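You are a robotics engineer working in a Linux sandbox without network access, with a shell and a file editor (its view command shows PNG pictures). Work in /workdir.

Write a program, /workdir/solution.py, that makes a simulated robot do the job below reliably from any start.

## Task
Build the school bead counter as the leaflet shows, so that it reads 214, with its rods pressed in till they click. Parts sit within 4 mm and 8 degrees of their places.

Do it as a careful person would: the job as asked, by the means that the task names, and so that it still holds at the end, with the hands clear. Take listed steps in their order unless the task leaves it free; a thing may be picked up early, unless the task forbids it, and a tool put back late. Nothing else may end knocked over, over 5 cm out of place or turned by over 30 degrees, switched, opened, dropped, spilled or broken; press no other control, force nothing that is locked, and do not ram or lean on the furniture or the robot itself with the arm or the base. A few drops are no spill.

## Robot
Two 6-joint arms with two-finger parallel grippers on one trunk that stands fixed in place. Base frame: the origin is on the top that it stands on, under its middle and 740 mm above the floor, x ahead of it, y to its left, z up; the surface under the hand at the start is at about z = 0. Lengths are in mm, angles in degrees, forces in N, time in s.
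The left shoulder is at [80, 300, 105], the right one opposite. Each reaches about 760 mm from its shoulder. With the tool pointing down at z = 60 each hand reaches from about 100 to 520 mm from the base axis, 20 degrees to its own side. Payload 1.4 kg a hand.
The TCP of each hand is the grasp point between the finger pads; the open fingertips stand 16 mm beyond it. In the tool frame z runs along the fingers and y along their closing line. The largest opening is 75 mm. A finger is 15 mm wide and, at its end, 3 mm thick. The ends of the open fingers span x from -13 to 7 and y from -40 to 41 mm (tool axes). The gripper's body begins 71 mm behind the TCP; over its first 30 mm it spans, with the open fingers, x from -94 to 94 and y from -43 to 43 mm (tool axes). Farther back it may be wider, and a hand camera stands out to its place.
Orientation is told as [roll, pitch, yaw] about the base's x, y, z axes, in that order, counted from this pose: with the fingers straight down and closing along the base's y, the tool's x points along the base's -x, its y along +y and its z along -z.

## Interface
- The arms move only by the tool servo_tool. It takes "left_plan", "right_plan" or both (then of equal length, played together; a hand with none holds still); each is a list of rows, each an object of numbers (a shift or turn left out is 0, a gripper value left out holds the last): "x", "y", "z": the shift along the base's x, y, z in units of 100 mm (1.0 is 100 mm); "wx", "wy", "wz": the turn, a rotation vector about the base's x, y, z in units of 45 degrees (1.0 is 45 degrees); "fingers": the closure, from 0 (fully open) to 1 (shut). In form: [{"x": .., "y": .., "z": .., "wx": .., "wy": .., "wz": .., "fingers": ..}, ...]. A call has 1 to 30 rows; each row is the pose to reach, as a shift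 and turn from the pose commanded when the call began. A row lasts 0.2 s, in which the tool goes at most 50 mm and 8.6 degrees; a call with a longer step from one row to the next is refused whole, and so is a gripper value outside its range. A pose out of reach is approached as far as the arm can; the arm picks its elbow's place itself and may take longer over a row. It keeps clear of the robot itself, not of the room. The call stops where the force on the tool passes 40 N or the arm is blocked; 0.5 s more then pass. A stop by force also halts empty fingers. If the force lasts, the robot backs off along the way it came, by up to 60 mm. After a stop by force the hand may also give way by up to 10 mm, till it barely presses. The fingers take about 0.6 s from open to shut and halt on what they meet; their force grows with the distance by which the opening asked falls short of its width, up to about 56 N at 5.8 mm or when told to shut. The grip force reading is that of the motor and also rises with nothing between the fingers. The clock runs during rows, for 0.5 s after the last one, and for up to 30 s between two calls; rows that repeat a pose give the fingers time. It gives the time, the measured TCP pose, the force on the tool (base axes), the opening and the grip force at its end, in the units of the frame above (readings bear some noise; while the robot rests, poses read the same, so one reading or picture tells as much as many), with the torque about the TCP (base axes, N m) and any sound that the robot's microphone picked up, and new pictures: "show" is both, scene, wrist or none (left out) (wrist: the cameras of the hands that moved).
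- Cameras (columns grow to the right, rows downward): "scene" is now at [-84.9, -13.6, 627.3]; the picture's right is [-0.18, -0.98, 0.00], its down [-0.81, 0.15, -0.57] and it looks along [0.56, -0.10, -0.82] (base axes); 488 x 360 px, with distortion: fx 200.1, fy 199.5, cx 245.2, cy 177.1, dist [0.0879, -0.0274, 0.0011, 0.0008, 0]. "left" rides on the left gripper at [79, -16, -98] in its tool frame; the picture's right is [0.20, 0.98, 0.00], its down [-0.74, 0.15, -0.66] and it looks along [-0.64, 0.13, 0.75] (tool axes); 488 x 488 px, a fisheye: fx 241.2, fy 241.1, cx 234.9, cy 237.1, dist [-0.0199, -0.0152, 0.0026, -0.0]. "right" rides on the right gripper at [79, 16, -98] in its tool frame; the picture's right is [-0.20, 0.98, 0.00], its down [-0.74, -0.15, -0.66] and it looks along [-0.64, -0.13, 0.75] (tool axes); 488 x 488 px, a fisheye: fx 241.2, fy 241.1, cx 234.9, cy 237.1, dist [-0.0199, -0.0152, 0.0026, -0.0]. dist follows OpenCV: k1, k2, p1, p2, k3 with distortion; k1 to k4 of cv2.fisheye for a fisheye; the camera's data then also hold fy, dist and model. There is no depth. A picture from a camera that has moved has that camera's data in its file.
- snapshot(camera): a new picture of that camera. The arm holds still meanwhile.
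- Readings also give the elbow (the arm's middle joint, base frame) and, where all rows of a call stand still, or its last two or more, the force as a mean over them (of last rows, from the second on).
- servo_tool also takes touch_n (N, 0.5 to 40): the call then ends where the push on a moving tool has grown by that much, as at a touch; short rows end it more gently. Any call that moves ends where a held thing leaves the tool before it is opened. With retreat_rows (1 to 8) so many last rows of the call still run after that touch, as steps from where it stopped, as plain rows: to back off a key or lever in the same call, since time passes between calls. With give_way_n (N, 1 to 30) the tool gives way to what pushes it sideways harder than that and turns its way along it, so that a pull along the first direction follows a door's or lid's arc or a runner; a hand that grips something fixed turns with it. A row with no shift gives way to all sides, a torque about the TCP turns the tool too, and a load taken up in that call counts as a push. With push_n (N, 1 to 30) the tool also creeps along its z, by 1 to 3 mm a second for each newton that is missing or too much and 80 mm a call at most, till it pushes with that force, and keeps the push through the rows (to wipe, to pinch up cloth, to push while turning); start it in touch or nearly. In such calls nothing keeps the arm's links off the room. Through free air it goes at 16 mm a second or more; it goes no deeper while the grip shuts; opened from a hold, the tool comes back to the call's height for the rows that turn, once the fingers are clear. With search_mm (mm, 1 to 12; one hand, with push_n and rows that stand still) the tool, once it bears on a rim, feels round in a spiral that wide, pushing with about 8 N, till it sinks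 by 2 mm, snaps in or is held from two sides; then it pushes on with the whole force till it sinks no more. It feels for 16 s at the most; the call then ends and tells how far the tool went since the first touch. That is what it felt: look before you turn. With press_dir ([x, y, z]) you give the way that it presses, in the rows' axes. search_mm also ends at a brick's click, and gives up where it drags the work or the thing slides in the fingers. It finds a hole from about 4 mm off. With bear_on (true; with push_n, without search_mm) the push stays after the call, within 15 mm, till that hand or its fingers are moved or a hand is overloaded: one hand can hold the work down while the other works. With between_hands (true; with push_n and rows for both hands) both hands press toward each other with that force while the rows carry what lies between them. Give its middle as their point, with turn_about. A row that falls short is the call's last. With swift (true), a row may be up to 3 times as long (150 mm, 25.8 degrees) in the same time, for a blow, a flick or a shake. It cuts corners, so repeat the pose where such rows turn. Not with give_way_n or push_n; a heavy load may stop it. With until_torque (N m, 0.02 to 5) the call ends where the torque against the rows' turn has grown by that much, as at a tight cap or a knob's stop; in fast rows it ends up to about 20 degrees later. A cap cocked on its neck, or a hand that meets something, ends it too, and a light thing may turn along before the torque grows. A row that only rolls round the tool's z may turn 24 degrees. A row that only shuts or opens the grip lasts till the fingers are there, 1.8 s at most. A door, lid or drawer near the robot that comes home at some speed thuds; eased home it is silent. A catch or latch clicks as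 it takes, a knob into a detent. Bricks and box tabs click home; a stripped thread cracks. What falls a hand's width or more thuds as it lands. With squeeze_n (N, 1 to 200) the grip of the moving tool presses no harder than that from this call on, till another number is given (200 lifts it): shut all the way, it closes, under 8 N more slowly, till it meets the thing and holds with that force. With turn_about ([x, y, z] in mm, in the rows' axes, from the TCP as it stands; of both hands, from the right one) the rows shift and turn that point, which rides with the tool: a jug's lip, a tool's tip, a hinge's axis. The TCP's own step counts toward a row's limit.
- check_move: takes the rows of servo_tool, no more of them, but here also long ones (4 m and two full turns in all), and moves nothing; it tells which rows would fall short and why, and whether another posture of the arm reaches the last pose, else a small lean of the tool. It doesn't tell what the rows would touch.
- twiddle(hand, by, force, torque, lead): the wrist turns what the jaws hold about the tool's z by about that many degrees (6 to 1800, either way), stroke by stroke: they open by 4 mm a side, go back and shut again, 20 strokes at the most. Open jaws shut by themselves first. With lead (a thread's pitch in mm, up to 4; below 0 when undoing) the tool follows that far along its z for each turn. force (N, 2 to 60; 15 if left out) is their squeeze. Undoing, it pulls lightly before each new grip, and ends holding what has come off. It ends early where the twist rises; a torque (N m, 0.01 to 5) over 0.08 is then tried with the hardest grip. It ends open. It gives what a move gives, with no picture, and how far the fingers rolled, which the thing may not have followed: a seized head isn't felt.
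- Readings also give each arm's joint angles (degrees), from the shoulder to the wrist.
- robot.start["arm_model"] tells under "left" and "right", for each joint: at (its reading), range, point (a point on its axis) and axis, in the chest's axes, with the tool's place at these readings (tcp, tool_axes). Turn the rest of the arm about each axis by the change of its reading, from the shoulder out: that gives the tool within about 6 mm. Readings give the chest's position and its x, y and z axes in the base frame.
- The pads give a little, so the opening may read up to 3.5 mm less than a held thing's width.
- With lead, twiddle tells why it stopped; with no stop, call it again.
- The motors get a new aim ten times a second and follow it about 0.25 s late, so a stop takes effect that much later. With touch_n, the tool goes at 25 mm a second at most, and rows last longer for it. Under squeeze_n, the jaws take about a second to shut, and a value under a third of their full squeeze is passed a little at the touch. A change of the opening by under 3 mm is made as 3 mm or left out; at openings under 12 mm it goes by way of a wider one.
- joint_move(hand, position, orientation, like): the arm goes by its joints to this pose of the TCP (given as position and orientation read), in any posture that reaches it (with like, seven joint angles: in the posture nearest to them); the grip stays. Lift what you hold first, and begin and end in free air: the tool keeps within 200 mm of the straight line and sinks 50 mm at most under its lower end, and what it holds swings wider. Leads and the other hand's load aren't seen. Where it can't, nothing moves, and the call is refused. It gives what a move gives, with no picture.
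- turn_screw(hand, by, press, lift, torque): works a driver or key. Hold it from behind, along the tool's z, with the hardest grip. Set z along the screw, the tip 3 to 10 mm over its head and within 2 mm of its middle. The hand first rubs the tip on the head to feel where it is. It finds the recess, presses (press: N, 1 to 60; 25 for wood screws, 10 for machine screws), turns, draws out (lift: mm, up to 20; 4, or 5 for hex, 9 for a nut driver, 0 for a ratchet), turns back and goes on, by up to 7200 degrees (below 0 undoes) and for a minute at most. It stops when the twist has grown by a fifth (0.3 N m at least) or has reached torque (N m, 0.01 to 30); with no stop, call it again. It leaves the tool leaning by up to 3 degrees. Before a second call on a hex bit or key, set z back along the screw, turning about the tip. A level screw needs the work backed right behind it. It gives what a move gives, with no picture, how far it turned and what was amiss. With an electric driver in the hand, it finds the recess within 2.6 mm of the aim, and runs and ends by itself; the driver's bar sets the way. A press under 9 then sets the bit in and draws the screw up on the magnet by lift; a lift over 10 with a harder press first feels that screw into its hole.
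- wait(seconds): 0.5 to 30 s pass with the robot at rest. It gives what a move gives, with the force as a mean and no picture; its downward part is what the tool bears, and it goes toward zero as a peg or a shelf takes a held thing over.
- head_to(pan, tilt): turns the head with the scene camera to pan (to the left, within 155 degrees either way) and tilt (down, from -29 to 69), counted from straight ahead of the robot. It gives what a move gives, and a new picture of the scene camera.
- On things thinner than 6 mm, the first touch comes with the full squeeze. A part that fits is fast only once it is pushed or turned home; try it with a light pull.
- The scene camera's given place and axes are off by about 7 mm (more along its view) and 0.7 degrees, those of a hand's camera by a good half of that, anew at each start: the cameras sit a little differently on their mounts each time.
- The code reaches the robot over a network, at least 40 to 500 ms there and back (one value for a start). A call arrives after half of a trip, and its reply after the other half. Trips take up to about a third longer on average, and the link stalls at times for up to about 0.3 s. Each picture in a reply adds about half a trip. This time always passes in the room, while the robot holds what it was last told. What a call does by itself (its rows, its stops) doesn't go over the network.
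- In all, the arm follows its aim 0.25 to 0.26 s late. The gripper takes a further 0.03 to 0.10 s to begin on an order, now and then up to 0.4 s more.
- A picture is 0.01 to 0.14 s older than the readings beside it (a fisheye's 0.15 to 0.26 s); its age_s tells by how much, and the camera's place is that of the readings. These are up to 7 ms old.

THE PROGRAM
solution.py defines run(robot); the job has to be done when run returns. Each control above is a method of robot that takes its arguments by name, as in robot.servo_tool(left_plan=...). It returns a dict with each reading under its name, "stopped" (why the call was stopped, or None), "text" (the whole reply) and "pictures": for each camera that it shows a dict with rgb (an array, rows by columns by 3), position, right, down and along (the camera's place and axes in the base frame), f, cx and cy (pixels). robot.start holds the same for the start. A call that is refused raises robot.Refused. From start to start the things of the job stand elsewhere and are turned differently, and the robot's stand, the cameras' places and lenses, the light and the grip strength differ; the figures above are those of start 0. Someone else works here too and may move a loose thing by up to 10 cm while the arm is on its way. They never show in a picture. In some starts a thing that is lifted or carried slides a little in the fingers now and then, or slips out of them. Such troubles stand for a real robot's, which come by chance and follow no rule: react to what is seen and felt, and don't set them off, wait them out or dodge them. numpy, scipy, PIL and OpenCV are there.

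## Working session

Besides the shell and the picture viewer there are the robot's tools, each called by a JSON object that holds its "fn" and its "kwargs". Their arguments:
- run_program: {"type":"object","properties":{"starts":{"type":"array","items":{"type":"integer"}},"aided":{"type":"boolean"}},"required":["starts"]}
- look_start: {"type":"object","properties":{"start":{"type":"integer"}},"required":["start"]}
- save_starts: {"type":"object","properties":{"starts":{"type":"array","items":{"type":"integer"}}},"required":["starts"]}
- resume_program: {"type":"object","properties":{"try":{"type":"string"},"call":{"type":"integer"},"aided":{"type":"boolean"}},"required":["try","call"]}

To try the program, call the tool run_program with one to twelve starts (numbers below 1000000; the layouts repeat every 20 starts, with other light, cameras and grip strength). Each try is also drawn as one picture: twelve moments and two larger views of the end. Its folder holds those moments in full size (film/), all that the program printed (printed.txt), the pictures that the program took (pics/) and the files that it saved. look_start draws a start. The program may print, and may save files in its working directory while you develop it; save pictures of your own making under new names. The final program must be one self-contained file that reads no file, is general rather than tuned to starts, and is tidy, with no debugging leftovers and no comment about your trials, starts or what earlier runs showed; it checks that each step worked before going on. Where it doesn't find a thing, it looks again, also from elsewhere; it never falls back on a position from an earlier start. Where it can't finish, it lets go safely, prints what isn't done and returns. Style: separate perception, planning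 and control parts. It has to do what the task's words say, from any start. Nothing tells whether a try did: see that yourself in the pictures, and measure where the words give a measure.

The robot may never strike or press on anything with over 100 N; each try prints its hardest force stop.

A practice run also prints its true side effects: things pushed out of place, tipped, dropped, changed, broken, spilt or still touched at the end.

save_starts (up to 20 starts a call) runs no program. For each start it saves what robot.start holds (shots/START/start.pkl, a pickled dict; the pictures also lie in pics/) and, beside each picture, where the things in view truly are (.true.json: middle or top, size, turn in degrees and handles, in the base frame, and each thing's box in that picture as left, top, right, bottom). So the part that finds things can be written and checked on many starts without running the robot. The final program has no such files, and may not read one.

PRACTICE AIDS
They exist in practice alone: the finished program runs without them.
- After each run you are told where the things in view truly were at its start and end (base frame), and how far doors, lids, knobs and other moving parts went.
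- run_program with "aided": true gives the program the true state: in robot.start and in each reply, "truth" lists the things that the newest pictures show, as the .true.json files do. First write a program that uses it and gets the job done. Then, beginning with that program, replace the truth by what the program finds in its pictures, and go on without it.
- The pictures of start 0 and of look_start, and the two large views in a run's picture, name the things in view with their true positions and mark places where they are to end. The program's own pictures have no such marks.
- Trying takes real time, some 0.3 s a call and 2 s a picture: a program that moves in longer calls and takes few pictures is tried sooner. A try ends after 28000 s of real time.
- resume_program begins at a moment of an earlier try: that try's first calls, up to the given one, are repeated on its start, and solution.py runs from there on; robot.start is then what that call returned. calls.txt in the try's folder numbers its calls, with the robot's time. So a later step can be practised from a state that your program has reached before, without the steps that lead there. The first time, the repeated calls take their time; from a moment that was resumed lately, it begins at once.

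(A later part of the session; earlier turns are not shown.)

```bash
cd /workdir && cat dev/mk.sh && dev/mk.sh final && wc -l solution.py && head -40 solution.py && tail -60 solution.py && grep -n -i -E "dbg|debug|fault|truth|open\(|imwrite|pickle" solution.py
```

```text
#!/bin/bash
cd /workdir
case "$1" in final) cat src/*.py > solution.py;; "") cat src/*.py dev/dbg.py > solution.py;; *) cat src/*.py dev/dbg.py dev/$1.py > solution.py;; esac
python3 -m py_compile solution.py; wc -l solution.py
2600 solution.py
2600 solution.py
"""Builds the school bead counter so that it reads 214.

The program has four parts:
  models      the arms' kinematics and errors, and the shapes of the parts;
  perception  finds the parts and fits their outlines, which also calibrates arms and cameras;
  planning    chooses grips and ways that are within reach and clear of other things;
  control     moves the hands and runs the leaflet's steps, checking each one.
Lengths are in mm, angles in degrees, forces in N; poses are 4 x 4 matrices.
"""
import contextlib
import functools
import itertools

import cv2
import numpy as np
from scipy import ndimage

# ======================================================================================
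# Geometry
# ======================================================================================

EX, EY, EZ = np.eye(3)
TOOL_DOWN = np.diag([-1.0, 1.0, -1.0])
WIDEST = 75.0


def unit(v):
    return v / (np.linalg.norm(v, axis=-1, keepdims=True) + 1e-12)


def wrap(angle):
    return (angle + 180.0) % 360.0 - 180.0


def rotation(turn):
    """The rotation matrix of a rotation vector in degrees."""
    return cv2.Rodrigues(np.radians(np.asarray(turn, float)))[0]


def turn_of(matrix):
    def fit_rail(self):
        worker, rail, seat = self.worker, self.scene.rail, RailSeat(self.base)
        worker.need(self.base)
        if not self._rail_sits():
            stance = worker.bring([rail], seat)
            worker.mate(worker.busy, stance)
            worker.busy.push(stance.pose(-seat.depth), 4.0, 6.0)
            worker.let_go(worker.busy, seat)
        self._check_seated(rail, seat.hole)
        if not self._rail_sits():
            raise Setback("the rail doesn't sit on all three rods")

    def steps(self):
        """Yields each step's name and action, in the leaflet's order; an action that is run again does what is left."""
        yield "finding the parts", self.survey
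        yield "reading the labels", self.read_labels
        for hole in sorted(range(3), key=lambda hole: -apply(self.base.pose(), self.base.mouth(hole))[1]):
            yield "pressing in a rod", functools.partial(self.fit_rod, hole)
        for column, (colour, count) in enumerate(COLUMNS):
            for level in range(count):
                yield f"threading a {colour} bead", functools.partial(self.thread_bead, column, level)
        yield "setting the rail on", self.fit_rail

    def attempt(self, name, action):
        """Tries a step till it works, each third time with a new grip on its part; returns whether it did."""
        for hand in self.worker.hands:
            hand.sounds = ""
        for count in range(self.ATTEMPTS):
            try:
                if count:
                    self.worker.recover()
                if count and count % 3 == 0:
                    self.worker.unload(self.worker.busy)
                action()
                return True
            except (Setback, self.robot.Refused) as setback:
                print(f"{name}: {setback}")
        return False

    def clear_hands(self):
        """Puts down what is still held, and parks both hands."""
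        worker = self.worker
        if worker.mated:
            worker.let_go(worker.busy, worker.mated)
        worker.busy.relax()
        for hand in sorted(worker.hands, key=lambda hand: hand is not worker.busy):
            worker.unload(hand)
            worker.park(hand)


def run(robot):
    assembly = Assembly(robot)
    for name, action in assembly.steps():
        if not assembly.attempt(name, action):
            print(f"Not done: {name}, and the steps after it.")
            break
    else:
        print("The bead counter is built and reads 214.")
    if not assembly.attempt("clearing the hands", assembly.clear_hands):
        print("Not done: clearing the hands.")
1128:    generator, rows = np.random.default_rng(0), np.arange(len(modes))
1447:            return min((supports[shape] for shape in part.features or [part] if shape in supports), default=0.0)
1545:                bead = min(lost, key=lambda bead: np.linalg.norm(bead.position() - point), default=None)
1766:        self.generator = np.random.default_rng(1)
```

{"fn": "run_program", "kwargs": {"starts": [100,101,102,103,104,105,106,107,108,109,110,111], "aided": false}}

```text
start 100: the program ran to its end; ended at 967 s after 1615 calls; force stops 0; side effects: none; picture: runs/022_start100/film.png
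truly, at the start (base frame, mm): bead counter base middle [239.0, -201.0, 15.0], turned -23.0 degrees; red bead middle [119.0, 154.0, 7.0], turned -70.0 degrees; red bead middle [185.0, 2.0, 11.0], turned -90.0 degrees; yellow bead middle [200.0, 182.0, 7.0], turned 8.0 degrees; green bead middle [257.0, 179.0, 7.0], turned -72.0 degrees; green bead middle [176.0, 101.0, 11.0], turned 90.0 degrees; green bead middle [241.0, 26.0, 11.0], turned -90.0 degrees; green bead middle [241.0, -22.0, 11.0], turned -90.0 degrees; blue top rail middle [188.0, -428.0, 13.0], turned -88.0 degrees; wooden counter rod middle [258.0, -370.0, 81.0], turned -88.0 degrees; wooden counter rod middle [260.0, -425.0, 81.0], turned -88.0 degrees; wooden counter rod middle [262.0, -480.0, 81.0], turned -88.0 degrees; blue shorts middle [282.0, -709.0, 32.0], its own corners (two of the hem, then the upper outer ends) [[246.0, -748.0, 1.0], [362.0, -722.0, 1.0], [316.0, -674.0, 4.0], [284.0, -651.0, 1.0]], the middle of its top edge [311.0, -605.0, 20.0], 23% lying open; teal t-shirt middle [277.0, 320.0, 36.0], its own corners (two of the hem, then the upper outer ends) [[277.0, 239.0, 2.0], [266.0, 313.0, 1.0], [371.0, 368.0, 1.0], [194.0, 265.0, 1.0]], the middle of its top edge [291.0, 403.0, 5.0], 19% lying open; white rod tray middle [220.0, -427.0, 15.0], turned -88.0 degrees; sealed plug carton middle [578.0, 425.0, 45.0], turned -84.0 degrees
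truly, at the end (base frame, mm): bead counter base middle [239.0, -201.0, 15.0], turned -23.0 degrees; red bead middle [83.0, 231.0, 7.0], turned -71.0 degrees; red bead middle [184.0, -178.0, 37.0], turned -83.0 degrees; yellow bead middle [200.0, 182.0, 7.0], turned 8.0 degrees; green bead middle [257.0, 179.0, 7.0], turned -72.0 degrees; green bead middle [176.0, 101.0, 11.0], turned 90.0 degrees; green bead middle [241.0, 26.0, 11.0], turned -90.0 degrees; green bead middle [241.0, -22.0, 11.0], turned -90.0 degrees; blue top rail middle [189.0, -428.0, 13.0], turned -88.0 degrees; wooden counter rod middle [184.0, -178.0, 85.0], turned -23.0 degrees; wooden counter rod middle [238.0, -201.0, 85.0], turned -22.0 degrees; wooden counter rod middle [294.0, -225.0, 85.0], turned -23.0 degrees; white rod tray middle [220.0, -427.0, 15.0], turned -88.0 degrees; teal t-shirt middle [277.0, 320.0, 36.0], its own corners (two of the hem, then the upper outer ends) [[277.0, 239.0, 2.0], [266.0, 313.0, 1.0], [371.0, 368.0, 1.0], [194.0, 265.0, 1.0]], the middle of its top edge [291.0, 403.0, 5.0], 19% lying open; blue shorts middle [282.0, -709.0, 32.0], its own corners (two of the hem, then the upper outer ends) [[246.0, -748.0, 1.0], [362.0, -722.0, 1.0], [316.0, -674.0, 4.0], [284.0, -651.0, 1.0]], the middle of its top edge [311.0, -605.0, 20.0], 23% lying open; sealed plug carton middle [578.0, 425.0, 45.0], turned -84.0 degrees
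threading a red bead: the red bead lies otherwise than planned
threading a red bead: there is no way to grip the red bead
threading a red bead: there is no way to grip the red bead
threading a red bead: there is no way to grip the red bead
threading a red bead: there is no way to grip the red bead
threading a red bead: there is no way to grip the red bead
threading a red bead: there is no way to grip the red bead
threading a red bead: there is no way to grip the red bead
Not done: threading a red bead, and the steps after it.

start 101: the program ran to its end; ended at 531 s after 359 calls; force stops 0; side effects: none; picture: runs/022_start101/film.png
truly, at the start (base frame, mm): bead counter base middle [291.0, -162.0, 15.0], turned -124.0 degrees; red bead middle [307.0, 227.0, 7.0], turned -118.0 degrees; red bead middle [311.0, 72.0, 11.0], turned 0.0 degrees; yellow bead middle [263.0, 72.0, 11.0], turned 0.0 degrees; green bead middle [183.0, 232.0, 7.0], turned -27.0 degrees; green bead middle [239.0, 128.0, 11.0], turned 0.0 degrees; green bead middle [287.0, 128.0, 11.0], turned 0.0 degrees; green bead middle [335.0, 128.0, 11.0], turned 0.0 degrees; blue top rail middle [241.0, -390.0, 13.0], turned -90.0 degrees; wooden counter rod middle [313.0, -335.0, 81.0], turned -90.0 degrees; wooden counter rod middle [313.0, -390.0, 81.0], turned -90.0 degrees; wooden counter rod middle [313.0, -445.0, 81.0], turned -90.0 degrees; teal t-shirt middle [327.0, 369.0, 37.0], its own corners (two of the hem, then the upper outer ends) [[327.0, 289.0, 2.0], [316.0, 363.0, 1.0], [421.0, 418.0, 1.0], [244.0, 315.0, 1.0]], the middle of its top edge [341.0, 453.0, 5.0], 19% lying open; white rod tray middle [273.0, -390.0, 15.0], turned -90.0 degrees; white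 bead tray middle [263.0, 100.0, 7.0], turned 0.0 degrees; bead counter leaflet middle [562.0, -51.0, 133.0], turned -80.0 degrees
truly, at the end (base frame, mm): bead counter base middle [291.0, -162.0, 15.0], turned -124.0 degrees; red bead middle [325.0, -112.0, 50.0], turned -136.0 degrees; red bead middle [324.0, -112.0, 37.0], turned -3.0 degrees; yellow bead middle [291.0, -162.0, 37.0], turned -33.0 degrees; green bead middle [257.0, -212.0, 76.0], turned -77.0 degrees; green bead middle [258.0, -212.0, 37.0], turned -18.0 degrees; green bead middle [257.0, -212.0, 50.0], turned -30.0 degrees; green bead middle [257.0, -212.0, 63.0], turned -33.0 degrees; blue top rail middle [290.0, -164.0, 159.0], turned 57.0 degrees; wooden counter rod middle [324.0, -113.0, 85.0], turned -49.0 degrees; wooden counter rod middle [291.0, -163.0, 85.0], turned -49.0 degrees; wooden counter rod middle [258.0, -213.0, 85.0], turned -34.0 degrees; teal t-shirt middle [327.0, 369.0, 37.0], its own corners (two of the hem, then the upper outer ends) [[327.0, 289.0, 2.0], [316.0, 363.0, 1.0], [421.0, 418.0, 1.0], [244.0, 315.0, 1.0]], the middle of its top edge [341.0, 453.0, 5.0], 19% lying open; white rod tray middle [273.0, -390.0, 15.0], turned -90.0 degrees; blue shorts middle [332.0, -659.0, 32.0], its own corners (two of the hem, then the upper outer ends) [[296.0, -698.0, 1.0], [412.0, -672.0, 1.0], [366.0, -624.0, 4.0], [334.0, -601.0, 1.0]], the middle of its top edge [361.0, -555.0, 20.0], 23% lying open; sealed plug carton middle [628.0, 475.0, 45.0], turned -84.0 degrees
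threading a green bead: the green bead lies otherwise than planned
The bead counter is built and reads 214.

start 102: the program ran to its end; ended at 605 s after 357 calls; force stops 0; side effects: none; picture: runs/022_start102/film.png
truly, at the start (base frame, mm): bead counter base middle [191.0, -39.0, 15.0], turned 133.0 degrees; red bead middle [228.0, 276.0, 11.0], turned 29.0 degrees; red bead middle [235.0, 152.0, 11.0], turned -90.0 degrees; yellow bead middle [235.0, 200.0, 11.0], turned -90.0 degrees; green bead middle [169.0, 202.0, 7.0], turned -153.0 degrees; green bead middle [290.0, 244.0, 11.0], turned 81.0 degrees; green bead middle [291.0, 176.0, 11.0], turned -90.0 degrees; green bead middle [291.0, 128.0, 11.0], turned -90.0 degrees; blue top rail middle [241.0, -290.0, 13.0], turned -90.0 degrees; wooden counter rod middle [313.0, -235.0, 81.0], turned -90.0 degrees; wooden counter rod middle [313.0, -290.0, 81.0], turned -89.0 degrees; wooden counter rod middle [313.0, -345.0, 81.0], turned -90.0 degrees; white rod tray middle [273.0, -290.0, 15.0], turned -90.0 degrees; white bead tray middle [263.0, 200.0, 7.0], turned -90.0 degrees; teal t-shirt middle [327.0, 469.0, 37.0], its own corners (two of the hem, then the upper outer ends) [[327.0, 389.0, 2.0], [316.0, 463.0, 1.0], [421.0, 518.0, 1.0], [244.0, 415.0, 1.0]], the middle of its top edge [341.0, 553.0, 5.0], 19% lying open; blue shorts middle [332.0, -559.0, 32.0], its own corners (two of the hem, then the upper outer ends) [[296.0, -598.0, 1.0], [412.0, -572.0, 1.0], [366.0, -524.0, 4.0], [334.0, -501.0, 1.0]], the middle of its top edge [361.0, -455.0, 20.0], 23% lying open
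truly, at the end (base frame, mm): bead counter base middle [191.0, -39.0, 15.0], turned 133.0 degrees; red bead middle [231.0, -83.0, 50.0], turned -75.0 degrees; red bead middle [231.0, -83.0, 37.0], turned -75.0 degrees; yellow bead middle [190.0, -39.0, 37.0], turned -78.0 degrees; green bead middle [150.0, 5.0, 50.0], turned 128.0 degrees; green bead middle [151.0, 5.0, 76.0], turned 19.0 degrees; green bead middle [150.0, 4.0, 63.0], turned -47.0 degrees; green bead middle [149.0, 4.0, 37.0], turned -63.0 degrees; blue top rail middle [192.0, -39.0, 159.0], turned 133.0 degrees; wooden counter rod middle [150.0, 5.0, 85.0], turned -32.0 degrees; wooden counter rod middle [191.0, -39.0, 85.0], turned -31.0 degrees; wooden counter rod middle [232.0, -83.0, 85.0], turned -17.0 degrees; teal t-shirt middle [327.0, 469.0, 37.0], its own corners (two of the hem, then the upper outer ends) [[327.0, 389.0, 2.0], [316.0, 463.0, 1.0], [421.0, 518.0, 1.0], [244.0, 415.0, 1.0]], the middle of its top edge [341.0, 553.0, 5.0], 19% lying open; blue shorts middle [332.0, -559.0, 32.0], its own corners (two of the hem, then the upper outer ends) [[296.0, -598.0, 1.0], [412.0, -572.0, 1.0], [366.0, -524.0, 4.0], [334.0, -501.0, 1.0]], the middle of its top edge [361.0, -455.0, 20.0], 23% lying open; white rod tray middle [273.0, -290.0, 15.0], turned -90.0 degrees; white bead tray middle [263.0, 200.0, 7.0], turned -90.0 degrees
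setting the rail on: the rail isn't where it was
The bead counter is built and reads 214.

start 103: the program ran to its end; ended at 474 s after 356 calls; force stops 0; side effects: none; picture: runs/022_start103/film.png
truly, at the start (base frame, mm): bead counter base middle [234.0, -47.0, 15.0], turned 178.0 degrees; red bead middle [117.0, 221.0, 7.0], turned 39.0 degrees; red bead middle [185.0, 152.0, 11.0], turned -90.0 degrees; yellow bead middle [185.0, 200.0, 11.0], turned -90.0 degrees; green bead middle [194.0, 332.0, 7.0], turned 145.0 degrees; green bead middle [183.0, 261.0, 11.0], turned -167.0 degrees; green bead middle [241.0, 176.0, 11.0], turned -90.0 degrees; green bead middle [241.0, 128.0, 11.0], turned -90.0 degrees; blue top rail middle [194.0, -263.0, 13.0], turned 73.0 degrees; wooden counter rod middle [261.0, -223.0, 81.0], turned -86.0 degrees; wooden counter rod middle [265.0, -278.0, 81.0], turned -86.0 degrees; wooden counter rod middle [268.0, -333.0, 81.0], turned -87.0 degrees; white rod tray middle [225.0, -281.0, 15.0], turned -86.0 degrees; teal t-shirt middle [277.0, 469.0, 37.0], its own corners (two of the hem, then the upper outer ends) [[277.0, 389.0, 2.0], [266.0, 463.0, 1.0], [371.0, 518.0, 1.0], [194.0, 415.0, 1.0]], the middle of its top edge [291.0, 553.0, 5.0], 19% lying open; bead counter leaflet middle [519.0, 90.0, 133.0], turned -83.0 degrees; white bead tray middle [213.0, 200.0, 7.0], turned -90.0 degrees
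truly, at the end (base frame, mm): bead counter base middle [234.0, -47.0, 15.0], turned 178.0 degrees; red bead middle [294.0, -50.0, 50.0], turned 97.0 degrees; red bead middle [294.0, -49.0, 37.0], turned -92.0 degrees; yellow bead middle [234.0, -47.0, 37.0], turned -77.0 degrees; green bead middle [173.0, -44.0, 76.0], turned -10.0 degrees; green bead middle [174.0, -45.0, 63.0], turned -168.0 degrees; green bead middle [174.0, -45.0, 50.0], turned -48.0 degrees; green bead middle [174.0, -45.0, 37.0], turned -78.0 degrees; blue top rail middle [233.0, -48.0, 159.0], turned -3.0 degrees; wooden counter rod middle [173.0, -45.0, 85.0], turned -32.0 degrees; wooden counter rod middle [233.0, -47.0, 85.0], turned -33.0 degrees; wooden counter rod middle [293.0, -50.0, 85.0], turned -33.0 degrees; teal t-shirt middle [277.0, 469.0, 37.0], its own corners (two of the hem, then the upper outer ends) [[277.0, 389.0, 2.0], [266.0, 463.0, 1.0], [371.0, 518.0, 1.0], [194.0, 415.0, 1.0]], the middle of its top edge [291.0, 553.0, 5.0], 19% lying open; blue shorts middle [282.0, -559.0, 32.0], its own corners (two of the hem, then the upper outer ends) [[246.0, -598.0, 1.0], [362.0, -572.0, 1.0], [316.0, -524.0, 4.0], [284.0, -501.0, 1.0]], the middle of its top edge [311.0, -455.0, 20.0], 23% lying open; white rod tray middle [225.0, -281.0, 15.0], turned -86.0 degrees; white bead tray middle [214.0, 199.0, 7.0], turned -90.0 degrees
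threading a red bead: the left arm is held up
The bead counter is built and reads 214.

start 104: the program ran to its end; ended at 523 s after 297 calls; force stops 0; side effects: none; picture: runs/022_start104/film.png
truly, at the start (base frame, mm): bead counter base middle [279.0, -137.0, 15.0], turned -175.0 degrees; red bead middle [167.0, 138.0, 7.0], turned 0.0 degrees; red bead middle [235.0, 52.0, 11.0], turned -90.0 degrees; yellow bead middle [262.0, 232.0, 7.0], turned 158.0 degrees; green bead middle [251.0, 154.0, 11.0], turned 115.0 degrees; green bead middle [180.0, 212.0, 7.0], turned 2.0 degrees; green bead middle [291.0, 76.0, 11.0], turned -90.0 degrees; green bead middle [291.0, 28.0, 11.0], turned -90.0 degrees; blue top rail middle [241.0, -390.0, 13.0], turned -90.0 degrees; wooden counter rod middle [313.0, -335.0, 81.0], turned -90.0 degrees; wooden counter rod middle [313.0, -390.0, 81.0], turned -90.0 degrees; wooden counter rod middle [313.0, -445.0, 81.0], turned -90.0 degrees; teal t-shirt middle [327.0, 369.0, 37.0], its own corners (two of the hem, then the upper outer ends) [[327.0, 289.0, 2.0], [316.0, 363.0, 1.0], [421.0, 418.0, 1.0], [244.0, 315.0, 1.0]], the middle of its top edge [341.0, 453.0, 5.0], 19% lying open; white rod tray middle [273.0, -390.0, 15.0], turned -90.0 degrees; white bead tray middle [263.0, 100.0, 7.0], turned -90.0 degrees; bead counter leaflet middle [577.0, -98.0, 133.0], turned -83.0 degrees
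truly, at the end (base frame, mm): bead counter base middle [279.0, -137.0, 15.0], turned -175.0 degrees; red bead middle [339.0, -134.0, 50.0], turned 19.0 degrees; red bead middle [339.0, -133.0, 37.0], turned -86.0 degrees; yellow bead middle [279.0, -138.0, 37.0], turned 103.0 degrees; green bead middle [220.0, -143.0, 63.0], turned 103.0 degrees; green bead middle [219.0, -142.0, 76.0], turned -84.0 degrees; green bead middle [220.0, -142.0, 50.0], turned -71.0 degrees; green bead middle [220.0, -142.0, 37.0], turned -85.0 degrees; blue top rail middle [278.0, -139.0, 159.0], turned 5.0 degrees; wooden counter rod middle [339.0, -133.0, 85.0], turned -55.0 degrees; wooden counter rod middle [279.0, -138.0, 85.0], turned -40.0 degrees; wooden counter rod middle [219.0, -143.0, 85.0], turned -11.0 degrees; teal t-shirt middle [327.0, 369.0, 37.0], its own corners (two of the hem, then the upper outer ends) [[327.0, 289.0, 2.0], [316.0, 363.0, 1.0], [421.0, 418.0, 1.0], [244.0, 315.0, 1.0]], the middle of its top edge [341.0, 453.0, 5.0], 19% lying open; white rod tray middle [273.0, -390.0, 15.0], turned -90.0 degrees; blue shorts middle [332.0, -659.0, 32.0], its own corners (two of the hem, then the upper outer ends) [[296.0, -698.0, 1.0], [412.0, -672.0, 1.0], [366.0, -624.0, 4.0], [334.0, -601.0, 1.0]], the middle of its top edge [361.0, -555.0, 20.0], 23% lying open; sealed plug carton middle [628.0, 475.0, 45.0], turned -84.0 degrees
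The bead counter is built and reads 214.

start 105: the program ran to its end; ended at 438 s after 310 calls; force stops 0; side effects: none; picture: runs/022_start105/film.png
truly, at the start (base frame, mm): bead counter base middle [287.0, -128.0, 15.0], turned 34.0 degrees; red bead middle [235.0, 148.0, 11.0], turned -90.0 degrees; red bead middle [235.0, 52.0, 11.0], turned -90.0 degrees; yellow bead middle [235.0, 100.0, 11.0], turned -90.0 degrees; green bead middle [308.0, 230.0, 7.0], turned 97.0 degrees; green bead middle [291.0, 124.0, 11.0], turned -90.0 degrees; green bead middle [291.0, 76.0, 11.0], turned -90.0 degrees; green bead middle [291.0, 28.0, 11.0], turned -90.0 degrees; blue top rail middle [247.0, -400.0, 13.0], turned 66.0 degrees; wooden counter rod middle [317.0, -342.0, 81.0], turned -101.0 degrees; wooden counter rod middle [306.0, -396.0, 81.0], turned -101.0 degrees; teal t-shirt middle [327.0, 369.0, 37.0], its own corners (two of the hem, then the upper outer ends) [[327.0, 289.0, 2.0], [316.0, 363.0, 1.0], [421.0, 418.0, 1.0], [244.0, 315.0, 1.0]], the middle of its top edge [341.0, 453.0, 5.0], 19% lying open; white rod tray middle [267.0, -388.0, 15.0], turned -101.0 degrees; bead counter leaflet middle [559.0, -155.0, 133.0], turned -99.0 degrees; white bead tray middle [263.0, 100.0, 7.0], turned -90.0 degrees; sealed plug carton middle [628.0, 475.0, 45.0], turned -84.0 degrees
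truly, at the end (base frame, mm): bead counter base middle [287.0, -128.0, 15.0], turned 34.0 degrees; red bead middle [237.0, -160.0, 50.0], turned -102.0 degrees; red bead middle [237.0, -160.0, 37.0], turned -102.0 degrees; yellow bead middle [288.0, -127.0, 37.0], turned -88.0 degrees; green bead middle [337.0, -94.0, 76.0], turned 38.0 degrees; green bead middle [338.0, -94.0, 63.0], turned -87.0 degrees; green bead middle [338.0, -94.0, 50.0], turned -102.0 degrees; green bead middle [338.0, -94.0, 37.0], turned -102.0 degrees; blue top rail middle [286.0, -128.0, 159.0], turned -147.0 degrees; wooden counter rod middle [337.0, -95.0, 85.0], turned -57.0 degrees; wooden counter rod middle [287.0, -128.0, 85.0], turned -41.0 degrees; wooden counter rod middle [237.0, -161.0, 85.0], turned -41.0 degrees; teal t-shirt middle [327.0, 369.0, 37.0], its own corners (two of the hem, then the upper outer ends) [[327.0, 289.0, 2.0], [316.0, 363.0, 1.0], [421.0, 418.0, 1.0], [244.0, 315.0, 1.0]], the middle of its top edge [341.0, 453.0, 5.0], 19% lying open; white rod tray middle [267.0, -388.0, 15.0], turned -101.0 degrees; blue shorts middle [332.0, -659.0, 32.0], its own corners (two of the hem, then the upper outer ends) [[296.0, -698.0, 1.0], [412.0, -672.0, 1.0], [366.0, -624.0, 4.0], [334.0, -601.0, 1.0]], the middle of its top edge [361.0, -555.0, 20.0], 23% lying open; sealed plug carton middle [628.0, 475.0, 45.0], turned -84.0 degrees
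The bead counter is built and reads 214.

start 106: the program ran to its end; ended at 516 s after 352 calls; force stops 0; side effects: none; picture: runs/022_start106/film.png
truly, at the start (base frame, mm): bead counter base middle [231.0, -130.0, 15.0], turned 103.0 degrees; red bead middle [185.0, 148.0, 11.0], turned -90.0 degrees; red bead middle [185.0, 52.0, 11.0], turned -90.0 degrees; yellow bead middle [129.0, 237.0, 7.0], turned -131.0 degrees; green bead middle [241.0, 172.0, 11.0], turned -90.0 degrees; green bead middle [241.0, 124.0, 11.0], turned -90.0 degrees; green bead middle [241.0, 76.0, 11.0], turned -90.0 degrees; green bead middle [241.0, 28.0, 11.0], turned -90.0 degrees; blue top rail middle [188.0, -369.0, 13.0], turned -102.0 degrees; wooden counter rod middle [269.0, -330.0, 81.0], turned -102.0 degrees; wooden counter rod middle [258.0, -384.0, 81.0], turned -102.0 degrees; wooden counter rod middle [246.0, -437.0, 81.0], turned -102.0 degrees; teal t-shirt middle [277.0, 369.0, 37.0], its own corners (two of the hem, then the upper outer ends) [[277.0, 289.0, 2.0], [266.0, 363.0, 1.0], [371.0, 418.0, 1.0], [194.0, 315.0, 1.0]], the middle of its top edge [291.0, 453.0, 5.0], 19% lying open; bead counter leaflet middle [547.0, -173.0, 133.0], turned -93.0 degrees; white rod tray middle [219.0, -375.0, 15.0], turned -102.0 degrees; sealed plug carton middle [578.0, 475.0, 45.0], turned -84.0 degrees
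truly, at the end (base frame, mm): bead counter base middle [231.0, -130.0, 15.0], turned 103.0 degrees; red bead middle [244.0, -188.0, 50.0], turned -92.0 degrees; yellow bead middle [231.0, -129.0, 37.0], turned 169.0 degrees; green bead middle [218.0, -72.0, 76.0], turned -78.0 degrees; green bead middle [218.0, -72.0, 63.0], turned -74.0 degrees; green bead middle [218.0, -72.0, 50.0], turned -74.0 degrees; green bead middle [218.0, -72.0, 37.0], turned -74.0 degrees; blue top rail middle [232.0, -130.0, 159.0], turned 103.0 degrees; wooden counter rod middle [218.0, -72.0, 85.0], turned -33.0 degrees; wooden counter rod middle [231.0, -130.0, 85.0], turned -32.0 degrees; wooden counter rod middle [244.0, -189.0, 85.0], turned -33.0 degrees; teal t-shirt middle [277.0, 369.0, 37.0], its own corners (two of the hem, then the upper outer ends) [[277.0, 289.0, 2.0], [266.0, 363.0, 1.0], [371.0, 418.0, 1.0], [194.0, 315.0, 1.0]], the middle of its top edge [291.0, 453.0, 5.0], 19% lying open; white rod tray middle [219.0, -375.0, 15.0], turned -102.0 degrees; blue shorts middle [282.0, -659.0, 32.0], its own corners (two of the hem, then the upper outer ends) [[246.0, -698.0, 1.0], [362.0, -672.0, 1.0], [316.0, -624.0, 4.0], [284.0, -601.0, 1.0]], the middle of its top edge [311.0, -555.0, 20.0], 23% lying open; sealed plug carton middle [578.0, 475.0, 45.0], turned -84.0 degrees; bead counter leaflet middle [547.0, -173.0, 133.0], turned -93.0 degrees
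The bead counter is built and reads 214.

start 107: the program ran to its end; ended at 753 s after 435 calls; force stops 0; side effects: none; picture: runs/022_start107/film.png
truly, at the start (base frame, mm): bead counter base middle [267.0, -155.0, 15.0], turned 138.0 degrees; red bead middle [178.0, 106.0, 7.0], turned 12.0 degrees; red bead middle [235.0, 52.0, 11.0], turned -90.0 degrees; yellow bead middle [235.0, 100.0, 11.0], turned -90.0 degrees; green bead middle [222.0, 228.0, 7.0], turned 172.0 degrees; green bead middle [281.0, 226.0, 7.0], turned 125.0 degrees; green bead middle [291.0, 76.0, 11.0], turned -90.0 degrees; green bead middle [291.0, 28.0, 11.0], turned -90.0 degrees; blue top rail middle [268.0, -383.0, 13.0], turned 89.0 degrees; wooden counter rod middle [309.0, -338.0, 81.0], turned -93.0 degrees; wooden counter rod middle [306.0, -393.0, 81.0], turned -93.0 degrees; wooden counter rod middle [303.0, -448.0, 81.0], turned -93.0 degrees; teal t-shirt middle [327.0, 369.0, 37.0], its own corners (two of the hem, then the upper outer ends) [[327.0, 289.0, 2.0], [316.0, 363.0, 1.0], [421.0, 418.0, 1.0], [244.0, 315.0, 1.0]], the middle of its top edge [341.0, 453.0, 5.0], 19% lying open; bead counter leaflet middle [562.0, -210.0, 133.0], turned -75.0 degrees; white rod tray middle [266.0, -391.0, 15.0], turned -93.0 degrees; white bead tray middle [263.0, 100.0, 7.0], turned -90.0 degrees
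truly, at the end (base frame, mm): bead counter base middle [267.0, -155.0, 15.0], turned 138.0 degrees; red bead middle [312.0, -195.0, 50.0], turned -150.0 degrees; red bead middle [312.0, -196.0, 37.0], turned -119.0 degrees; yellow bead middle [267.0, -155.0, 37.0], turned -87.0 degrees; green bead middle [223.0, -114.0, 63.0], turned 128.0 degrees; green bead middle [223.0, -114.0, 76.0], turned 84.0 degrees; green bead middle [223.0, -114.0, 50.0], turned -73.0 degrees; green bead middle [223.0, -114.0, 37.0], turned -88.0 degrees; blue top rail middle [270.0, -157.0, 159.0], turned -42.0 degrees; wooden counter rod middle [224.0, -115.0, 85.0], turned -42.0 degrees; wooden counter rod middle [268.0, -155.0, 85.0], turned -42.0 degrees; wooden counter rod middle [313.0, -196.0, 85.0], turned -42.0 degrees; teal t-shirt middle [327.0, 369.0, 37.0], its own corners (two of the hem, then the upper outer ends) [[327.0, 289.0, 2.0], [316.0, 363.0, 1.0], [421.0, 418.0, 1.0], [244.0, 315.0, 1.0]], the middle of its top edge [341.0, 453.0, 5.0], 19% lying open; white rod tray middle [266.0, -391.0, 15.0], turned -93.0 degrees; blue shorts middle [332.0, -659.0, 32.0], its own corners (two of the hem, then the upper outer ends) [[296.0, -698.0, 1.0], [412.0, -672.0, 1.0], [366.0, -624.0, 4.0], [334.0, -601.0, 1.0]], the middle of its top edge [361.0, -555.0, 20.0], 23% lying open; sealed plug carton middle [628.0, 475.0, 45.0], turned -84.0 degrees
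setting the rail on: the rail doesn't sit on all three rods
The bead counter is built and reads 214.

start 108: the program ran to its end; ended at 489 s after 347 calls; force stops 0; side effects: none; picture: runs/022_start108/film.png
truly, at the start (base frame, mm): bead counter base middle [212.0, -121.0, 15.0], turned 172.0 degrees; red bead middle [177.0, 184.0, 7.0], turned 75.0 degrees; red bead middle [235.0, 52.0, 11.0], turned -90.0 degrees; yellow bead middle [235.0, 100.0, 11.0], turned -90.0 degrees; green bead middle [170.0, 120.0, 7.0], turned -26.0 degrees; green bead middle [308.0, 161.0, 11.0], turned 83.0 degrees; green bead middle [291.0, 76.0, 11.0], turned -90.0 degrees; green bead middle [291.0, 28.0, 11.0], turned -90.0 degrees; blue top rail middle [241.0, -390.0, 13.0], turned -90.0 degrees; wooden counter rod middle [313.0, -335.0, 81.0], turned -90.0 degrees; wooden counter rod middle [313.0, -390.0, 81.0], turned -90.0 degrees; wooden counter rod middle [313.0, -445.0, 81.0], turned -90.0 degrees; teal t-shirt middle [327.0, 369.0, 37.0], its own corners (two of the hem, then the upper outer ends) [[327.0, 289.0, 2.0], [316.0, 363.0, 1.0], [421.0, 418.0, 1.0], [244.0, 315.0, 1.0]], the middle of its top edge [341.0, 453.0, 5.0], 19% lying open; white rod tray middle [273.0, -390.0, 15.0], turned -90.0 degrees; bead counter leaflet middle [571.0, -203.0, 133.0], turned -91.0 degrees; white bead tray middle [263.0, 100.0, 7.0], turned -90.0 degrees
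truly, at the end (base frame, mm): bead counter base middle [212.0, -121.0, 15.0], turned 172.0 degrees; red bead middle [272.0, -129.0, 50.0], turned 113.0 degrees; red bead middle [272.0, -129.0, 37.0], turned -97.0 degrees; yellow bead middle [212.0, -121.0, 37.0], turned -83.0 degrees; green bead middle [152.0, -113.0, 50.0], turned 22.0 degrees; green bead middle [152.0, -113.0, 76.0], turned 0.0 degrees; green bead middle [152.0, -113.0, 63.0], turned -82.0 degrees; green bead middle [152.0, -113.0, 37.0], turned -68.0 degrees; blue top rail middle [211.0, -121.0, 159.0], turned -7.0 degrees; wooden counter rod middle [152.0, -113.0, 85.0], turned -8.0 degrees; wooden counter rod middle [212.0, -121.0, 85.0], turned -23.0 degrees; wooden counter rod middle [271.0, -129.0, 85.0], turned -23.0 degrees; teal t-shirt middle [327.0, 369.0, 37.0], its own corners (two of the hem, then the upper outer ends) [[327.0, 289.0, 2.0], [316.0, 363.0, 1.0], [421.0, 418.0, 1.0], [244.0, 315.0, 1.0]], the middle of its top edge [341.0, 453.0, 5.0], 19% lying open; white rod tray middle [273.0, -390.0, 15.0], turned -90.0 degrees; blue shorts middle [332.0, -659.0, 32.0], its own corners (two of the hem, then the upper outer ends) [[296.0, -698.0, 1.0], [412.0, -672.0, 1.0], [366.0, -624.0, 4.0], [334.0, -601.0, 1.0]], the middle of its top edge [361.0, -555.0, 20.0], 23% lying open; sealed plug carton middle [628.0, 475.0, 45.0], turned -84.0 degrees
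threading a green bead: the green bead lies otherwise than planned
The bead counter is built and reads 214.

start 109: the program ran to its end; ended at 530 s after 445 calls; force stops 0; side effects: none; picture: runs/022_start109/film.png
truly, at the start (base frame, mm): bead counter base middle [242.0, -103.0, 15.0], turned -36.0 degrees; red bead middle [120.0, 227.0, 7.0], turned 55.0 degrees; red bead middle [185.0, 102.0, 11.0], turned -90.0 degrees; yellow bead middle [185.0, 150.0, 11.0], turned -90.0 degrees; green bead middle [241.0, 222.0, 11.0], turned -90.0 degrees; green bead middle [248.0, 277.0, 7.0], turned 137.0 degrees; green bead middle [241.0, 126.0, 11.0], turned -90.0 degrees; green bead middle [241.0, 78.0, 11.0], turned -90.0 degrees; blue top rail middle [207.0, -334.0, 13.0], turned -77.0 degrees; wooden counter rod middle [263.0, -285.0, 81.0], turned -90.0 degrees; wooden counter rod middle [263.0, -340.0, 81.0], turned -90.0 degrees; wooden counter rod middle [263.0, -395.0, 81.0], turned -90.0 degrees; teal t-shirt middle [277.0, 419.0, 37.0], its own corners (two of the hem, then the upper outer ends) [[277.0, 339.0, 2.0], [266.0, 413.0, 1.0], [371.0, 468.0, 1.0], [194.0, 365.0, 1.0]], the middle of its top edge [291.0, 503.0, 5.0], 19% lying open; white rod tray middle [223.0, -340.0, 15.0], turned -90.0 degrees; bead counter leaflet middle [540.0, -88.0, 133.0], turned -88.0 degrees; white bead tray middle [213.0, 150.0, 7.0], turned -90.0 degrees
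truly, at the end (base frame, mm): bead counter base middle [242.0, -103.0, 15.0], turned -36.0 degrees; red bead middle [193.0, -68.0, 50.0], turned -41.0 degrees; red bead middle [193.0, -67.0, 37.0], turned -111.0 degrees; yellow bead middle [241.0, -103.0, 37.0], turned -66.0 degrees; green bead middle [290.0, -139.0, 76.0], turned 85.0 degrees; green bead middle [290.0, -138.0, 50.0], turned -82.0 degrees; green bead middle [290.0, -138.0, 37.0], turned -96.0 degrees; blue top rail middle [241.0, -103.0, 159.0], turned -36.0 degrees; wooden counter rod middle [193.0, -68.0, 85.0], turned -36.0 degrees; wooden counter rod middle [242.0, -103.0, 85.0], turned -20.0 degrees; wooden counter rod middle [290.0, -138.0, 85.0], turned -36.0 degrees; teal t-shirt middle [277.0, 419.0, 37.0], its own corners (two of the hem, then the upper outer ends) [[277.0, 339.0, 2.0], [266.0, 413.0, 1.0], [371.0, 468.0, 1.0], [194.0, 365.0, 1.0]], the middle of its top edge [291.0, 503.0, 5.0], 19% lying open; blue shorts middle [282.0, -609.0, 32.0], its own corners (two of the hem, then the upper outer ends) [[246.0, -648.0, 1.0], [362.0, -622.0, 1.0], [316.0, -574.0, 4.0], [284.0, -551.0, 1.0]], the middle of its top edge [311.0, -505.0, 20.0], 23% lying open; white rod tray middle [223.0, -340.0, 15.0], turned -90.0 degrees; sealed plug carton middle [578.0, 525.0, 45.0], turned -84.0 degrees; white bead tray middle [213.0, 150.0, 7.0], turned -90.0 degrees
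The bead counter is built and reads 214.

start 110: the program ran to its end; ended at 436 s after 307 calls; force stops 0; side effects: none; picture: runs/022_start110/film.png
truly, at the start (base frame, mm): bead counter base middle [246.0, -182.0, 15.0], turned -4.0 degrees; red bead middle [131.0, 47.0, 7.0], turned 27.0 degrees; red bead middle [185.0, 2.0, 11.0], turned -90.0 degrees; yellow bead middle [250.0, 180.0, 7.0], turned 30.0 degrees; green bead middle [185.0, 185.0, 7.0], turned 10.0 degrees; green bead middle [241.0, 74.0, 11.0], turned -90.0 degrees; green bead middle [241.0, 26.0, 11.0], turned -90.0 degrees; green bead middle [241.0, -22.0, 11.0], turned -90.0 degrees; blue top rail middle [187.0, -422.0, 13.0], turned -91.0 degrees; wooden counter rod middle [261.0, -369.0, 81.0], turned -91.0 degrees; wooden counter rod middle [259.0, -424.0, 81.0], turned -91.0 degrees; wooden counter rod middle [258.0, -479.0, 81.0], turned -91.0 degrees; teal t-shirt middle [277.0, 320.0, 36.0], its own corners (two of the hem, then the upper outer ends) [[277.0, 239.0, 2.0], [266.0, 313.0, 1.0], [371.0, 368.0, 1.0], [194.0, 265.0, 1.0]], the middle of its top edge [291.0, 403.0, 5.0], 19% lying open; bead counter leaflet middle [518.0, -196.0, 133.0], turned -76.0 degrees; sealed plug carton middle [578.0, 425.0, 45.0], turned -84.0 degrees; white rod tray middle [219.0, -423.0, 15.0], turned -91.0 degrees
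truly, at the end (base frame, mm): bead counter base middle [246.0, -182.0, 15.0], turned -4.0 degrees; red bead middle [186.0, -178.0, 50.0], turned -113.0 degrees; red bead middle [186.0, -178.0, 37.0], turned -94.0 degrees; yellow bead middle [246.0, -183.0, 37.0], turned -34.0 degrees; green bead middle [306.0, -185.0, 76.0], turned -41.0 degrees; green bead middle [306.0, -185.0, 63.0], turned -96.0 degrees; green bead middle [306.0, -186.0, 50.0], turned -110.0 degrees; green bead middle [306.0, -186.0, 37.0], turned -109.0 degrees; blue top rail middle [245.0, -182.0, 159.0], turned -3.0 degrees; wooden counter rod middle [186.0, -178.0, 85.0], turned -34.0 degrees; wooden counter rod middle [246.0, -182.0, 85.0], turned -34.0 degrees; wooden counter rod middle [306.0, -186.0, 85.0], turned -19.0 degrees; white rod tray middle [220.0, -423.0, 15.0], turned -91.0 degrees; teal t-shirt middle [277.0, 320.0, 36.0], its own corners (two of the hem, then the upper outer ends) [[277.0, 239.0, 2.0], [266.0, 313.0, 1.0], [371.0, 368.0, 1.0], [194.0, 265.0, 1.0]], the middle of its top edge [291.0, 403.0, 5.0], 19% lying open; blue shorts middle [282.0, -709.0, 32.0], its own corners (two of the hem, then the upper outer ends) [[246.0, -748.0, 1.0], [362.0, -722.0, 1.0], [316.0, -674.0, 4.0], [284.0, -651.0, 1.0]], the middle of its top edge [311.0, -605.0, 20.0], 23% lying open; sealed plug carton middle [578.0, 425.0, 45.0], turned -84.0 degrees
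The bead counter is built and reads 214.

start 111: the program ran to its end; ended at 598 s after 276 calls; force stops 0; side effects: none; picture: runs/022_start111/film.png
truly, at the start (base frame, mm): bead counter base middle [247.0, -127.0, 15.0], turned 83.0 degrees; red bead middle [175.0, 140.0, 7.0], turned -85.0 degrees; red bead middle [235.0, 52.0, 11.0], turned -90.0 degrees; yellow bead middle [277.0, 229.0, 7.0], turned 111.0 degrees; green bead middle [291.0, 172.0, 11.0], turned -90.0 degrees; green bead middle [221.0, 231.0, 7.0], turned 107.0 degrees; green bead middle [291.0, 76.0, 11.0], turned -90.0 degrees; green bead middle [291.0, 28.0, 11.0], turned -90.0 degrees; blue top rail middle [268.0, -388.0, 13.0], turned -101.0 degrees; wooden counter rod middle [316.0, -334.0, 81.0], turned -95.0 degrees; wooden counter rod middle [311.0, -388.0, 81.0], turned -95.0 degrees; wooden counter rod middle [307.0, -443.0, 81.0], turned -95.0 degrees; teal t-shirt middle [327.0, 369.0, 37.0], its own corners (two of the hem, then the upper outer ends) [[327.0, 289.0, 2.0], [316.0, 363.0, 1.0], [421.0, 418.0, 1.0], [244.0, 315.0, 1.0]], the middle of its top edge [341.0, 453.0, 5.0], 19% lying open; white rod tray middle [272.0, -385.0, 15.0], turned -95.0 degrees; bead counter leaflet middle [558.0, -140.0, 133.0], turned -91.0 degrees; white bead tray middle [263.0, 100.0, 7.0], turned -90.0 degrees
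truly, at the end (base frame, mm): bead counter base middle [247.0, -127.0, 15.0], turned 83.0 degrees; red bead middle [175.0, 140.0, 7.0], turned -85.0 degrees; red bead middle [235.0, 52.0, 11.0], turned -90.0 degrees; yellow bead middle [277.0, 229.0, 7.0], turned 111.0 degrees; green bead middle [291.0, 172.0, 11.0], turned -90.0 degrees; green bead middle [221.0, 231.0, 7.0], turned 107.0 degrees; green bead middle [291.0, 76.0, 11.0], turned -90.0 degrees; green bead middle [291.0, 28.0, 11.0], turned -90.0 degrees; blue top rail middle [268.0, -388.0, 13.0], turned -101.0 degrees; wooden counter rod middle [316.0, -334.0, 81.0], turned -95.0 degrees; wooden counter rod middle [311.0, -388.0, 81.0], turned -95.0 degrees; wooden counter rod middle [307.0, -443.0, 81.0], turned -95.0 degrees; teal t-shirt middle [327.0, 369.0, 37.0], its own corners (two of the hem, then the upper outer ends) [[327.0, 289.0, 2.0], [316.0, 363.0, 1.0], [421.0, 418.0, 1.0], [244.0, 315.0, 1.0]], the middle of its top edge [341.0, 453.0, 5.0], 19% lying open; white rod tray middle [272.0, -385.0, 15.0], turned -95.0 degrees; blue shorts middle [332.0, -659.0, 32.0], its own corners (two of the hem, then the upper outer ends) [[296.0, -698.0, 1.0], [412.0, -672.0, 1.0], [366.0, -624.0, 4.0], [334.0, -601.0, 1.0]], the middle of its top edge [361.0, -555.0, 20.0], 23% lying open; sealed plug carton middle [628.0, 475.0, 45.0], turned -84.0 degrees
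pressing in a rod: the rods aren't to be seen
pressing in a rod: the rod tray isn't to be found
pressing in a rod: the rod tray isn't to be found
pressing in a rod: the rod tray isn't to be found
pressing in a rod: the rod tray isn't to be found
pressing in a rod: the rod tray isn't to be found
pressing in a rod: the rod tray isn't to be found
pressing in a rod: the rod tray isn't to be found
Not done: pressing in a rod, and the steps after it.
```

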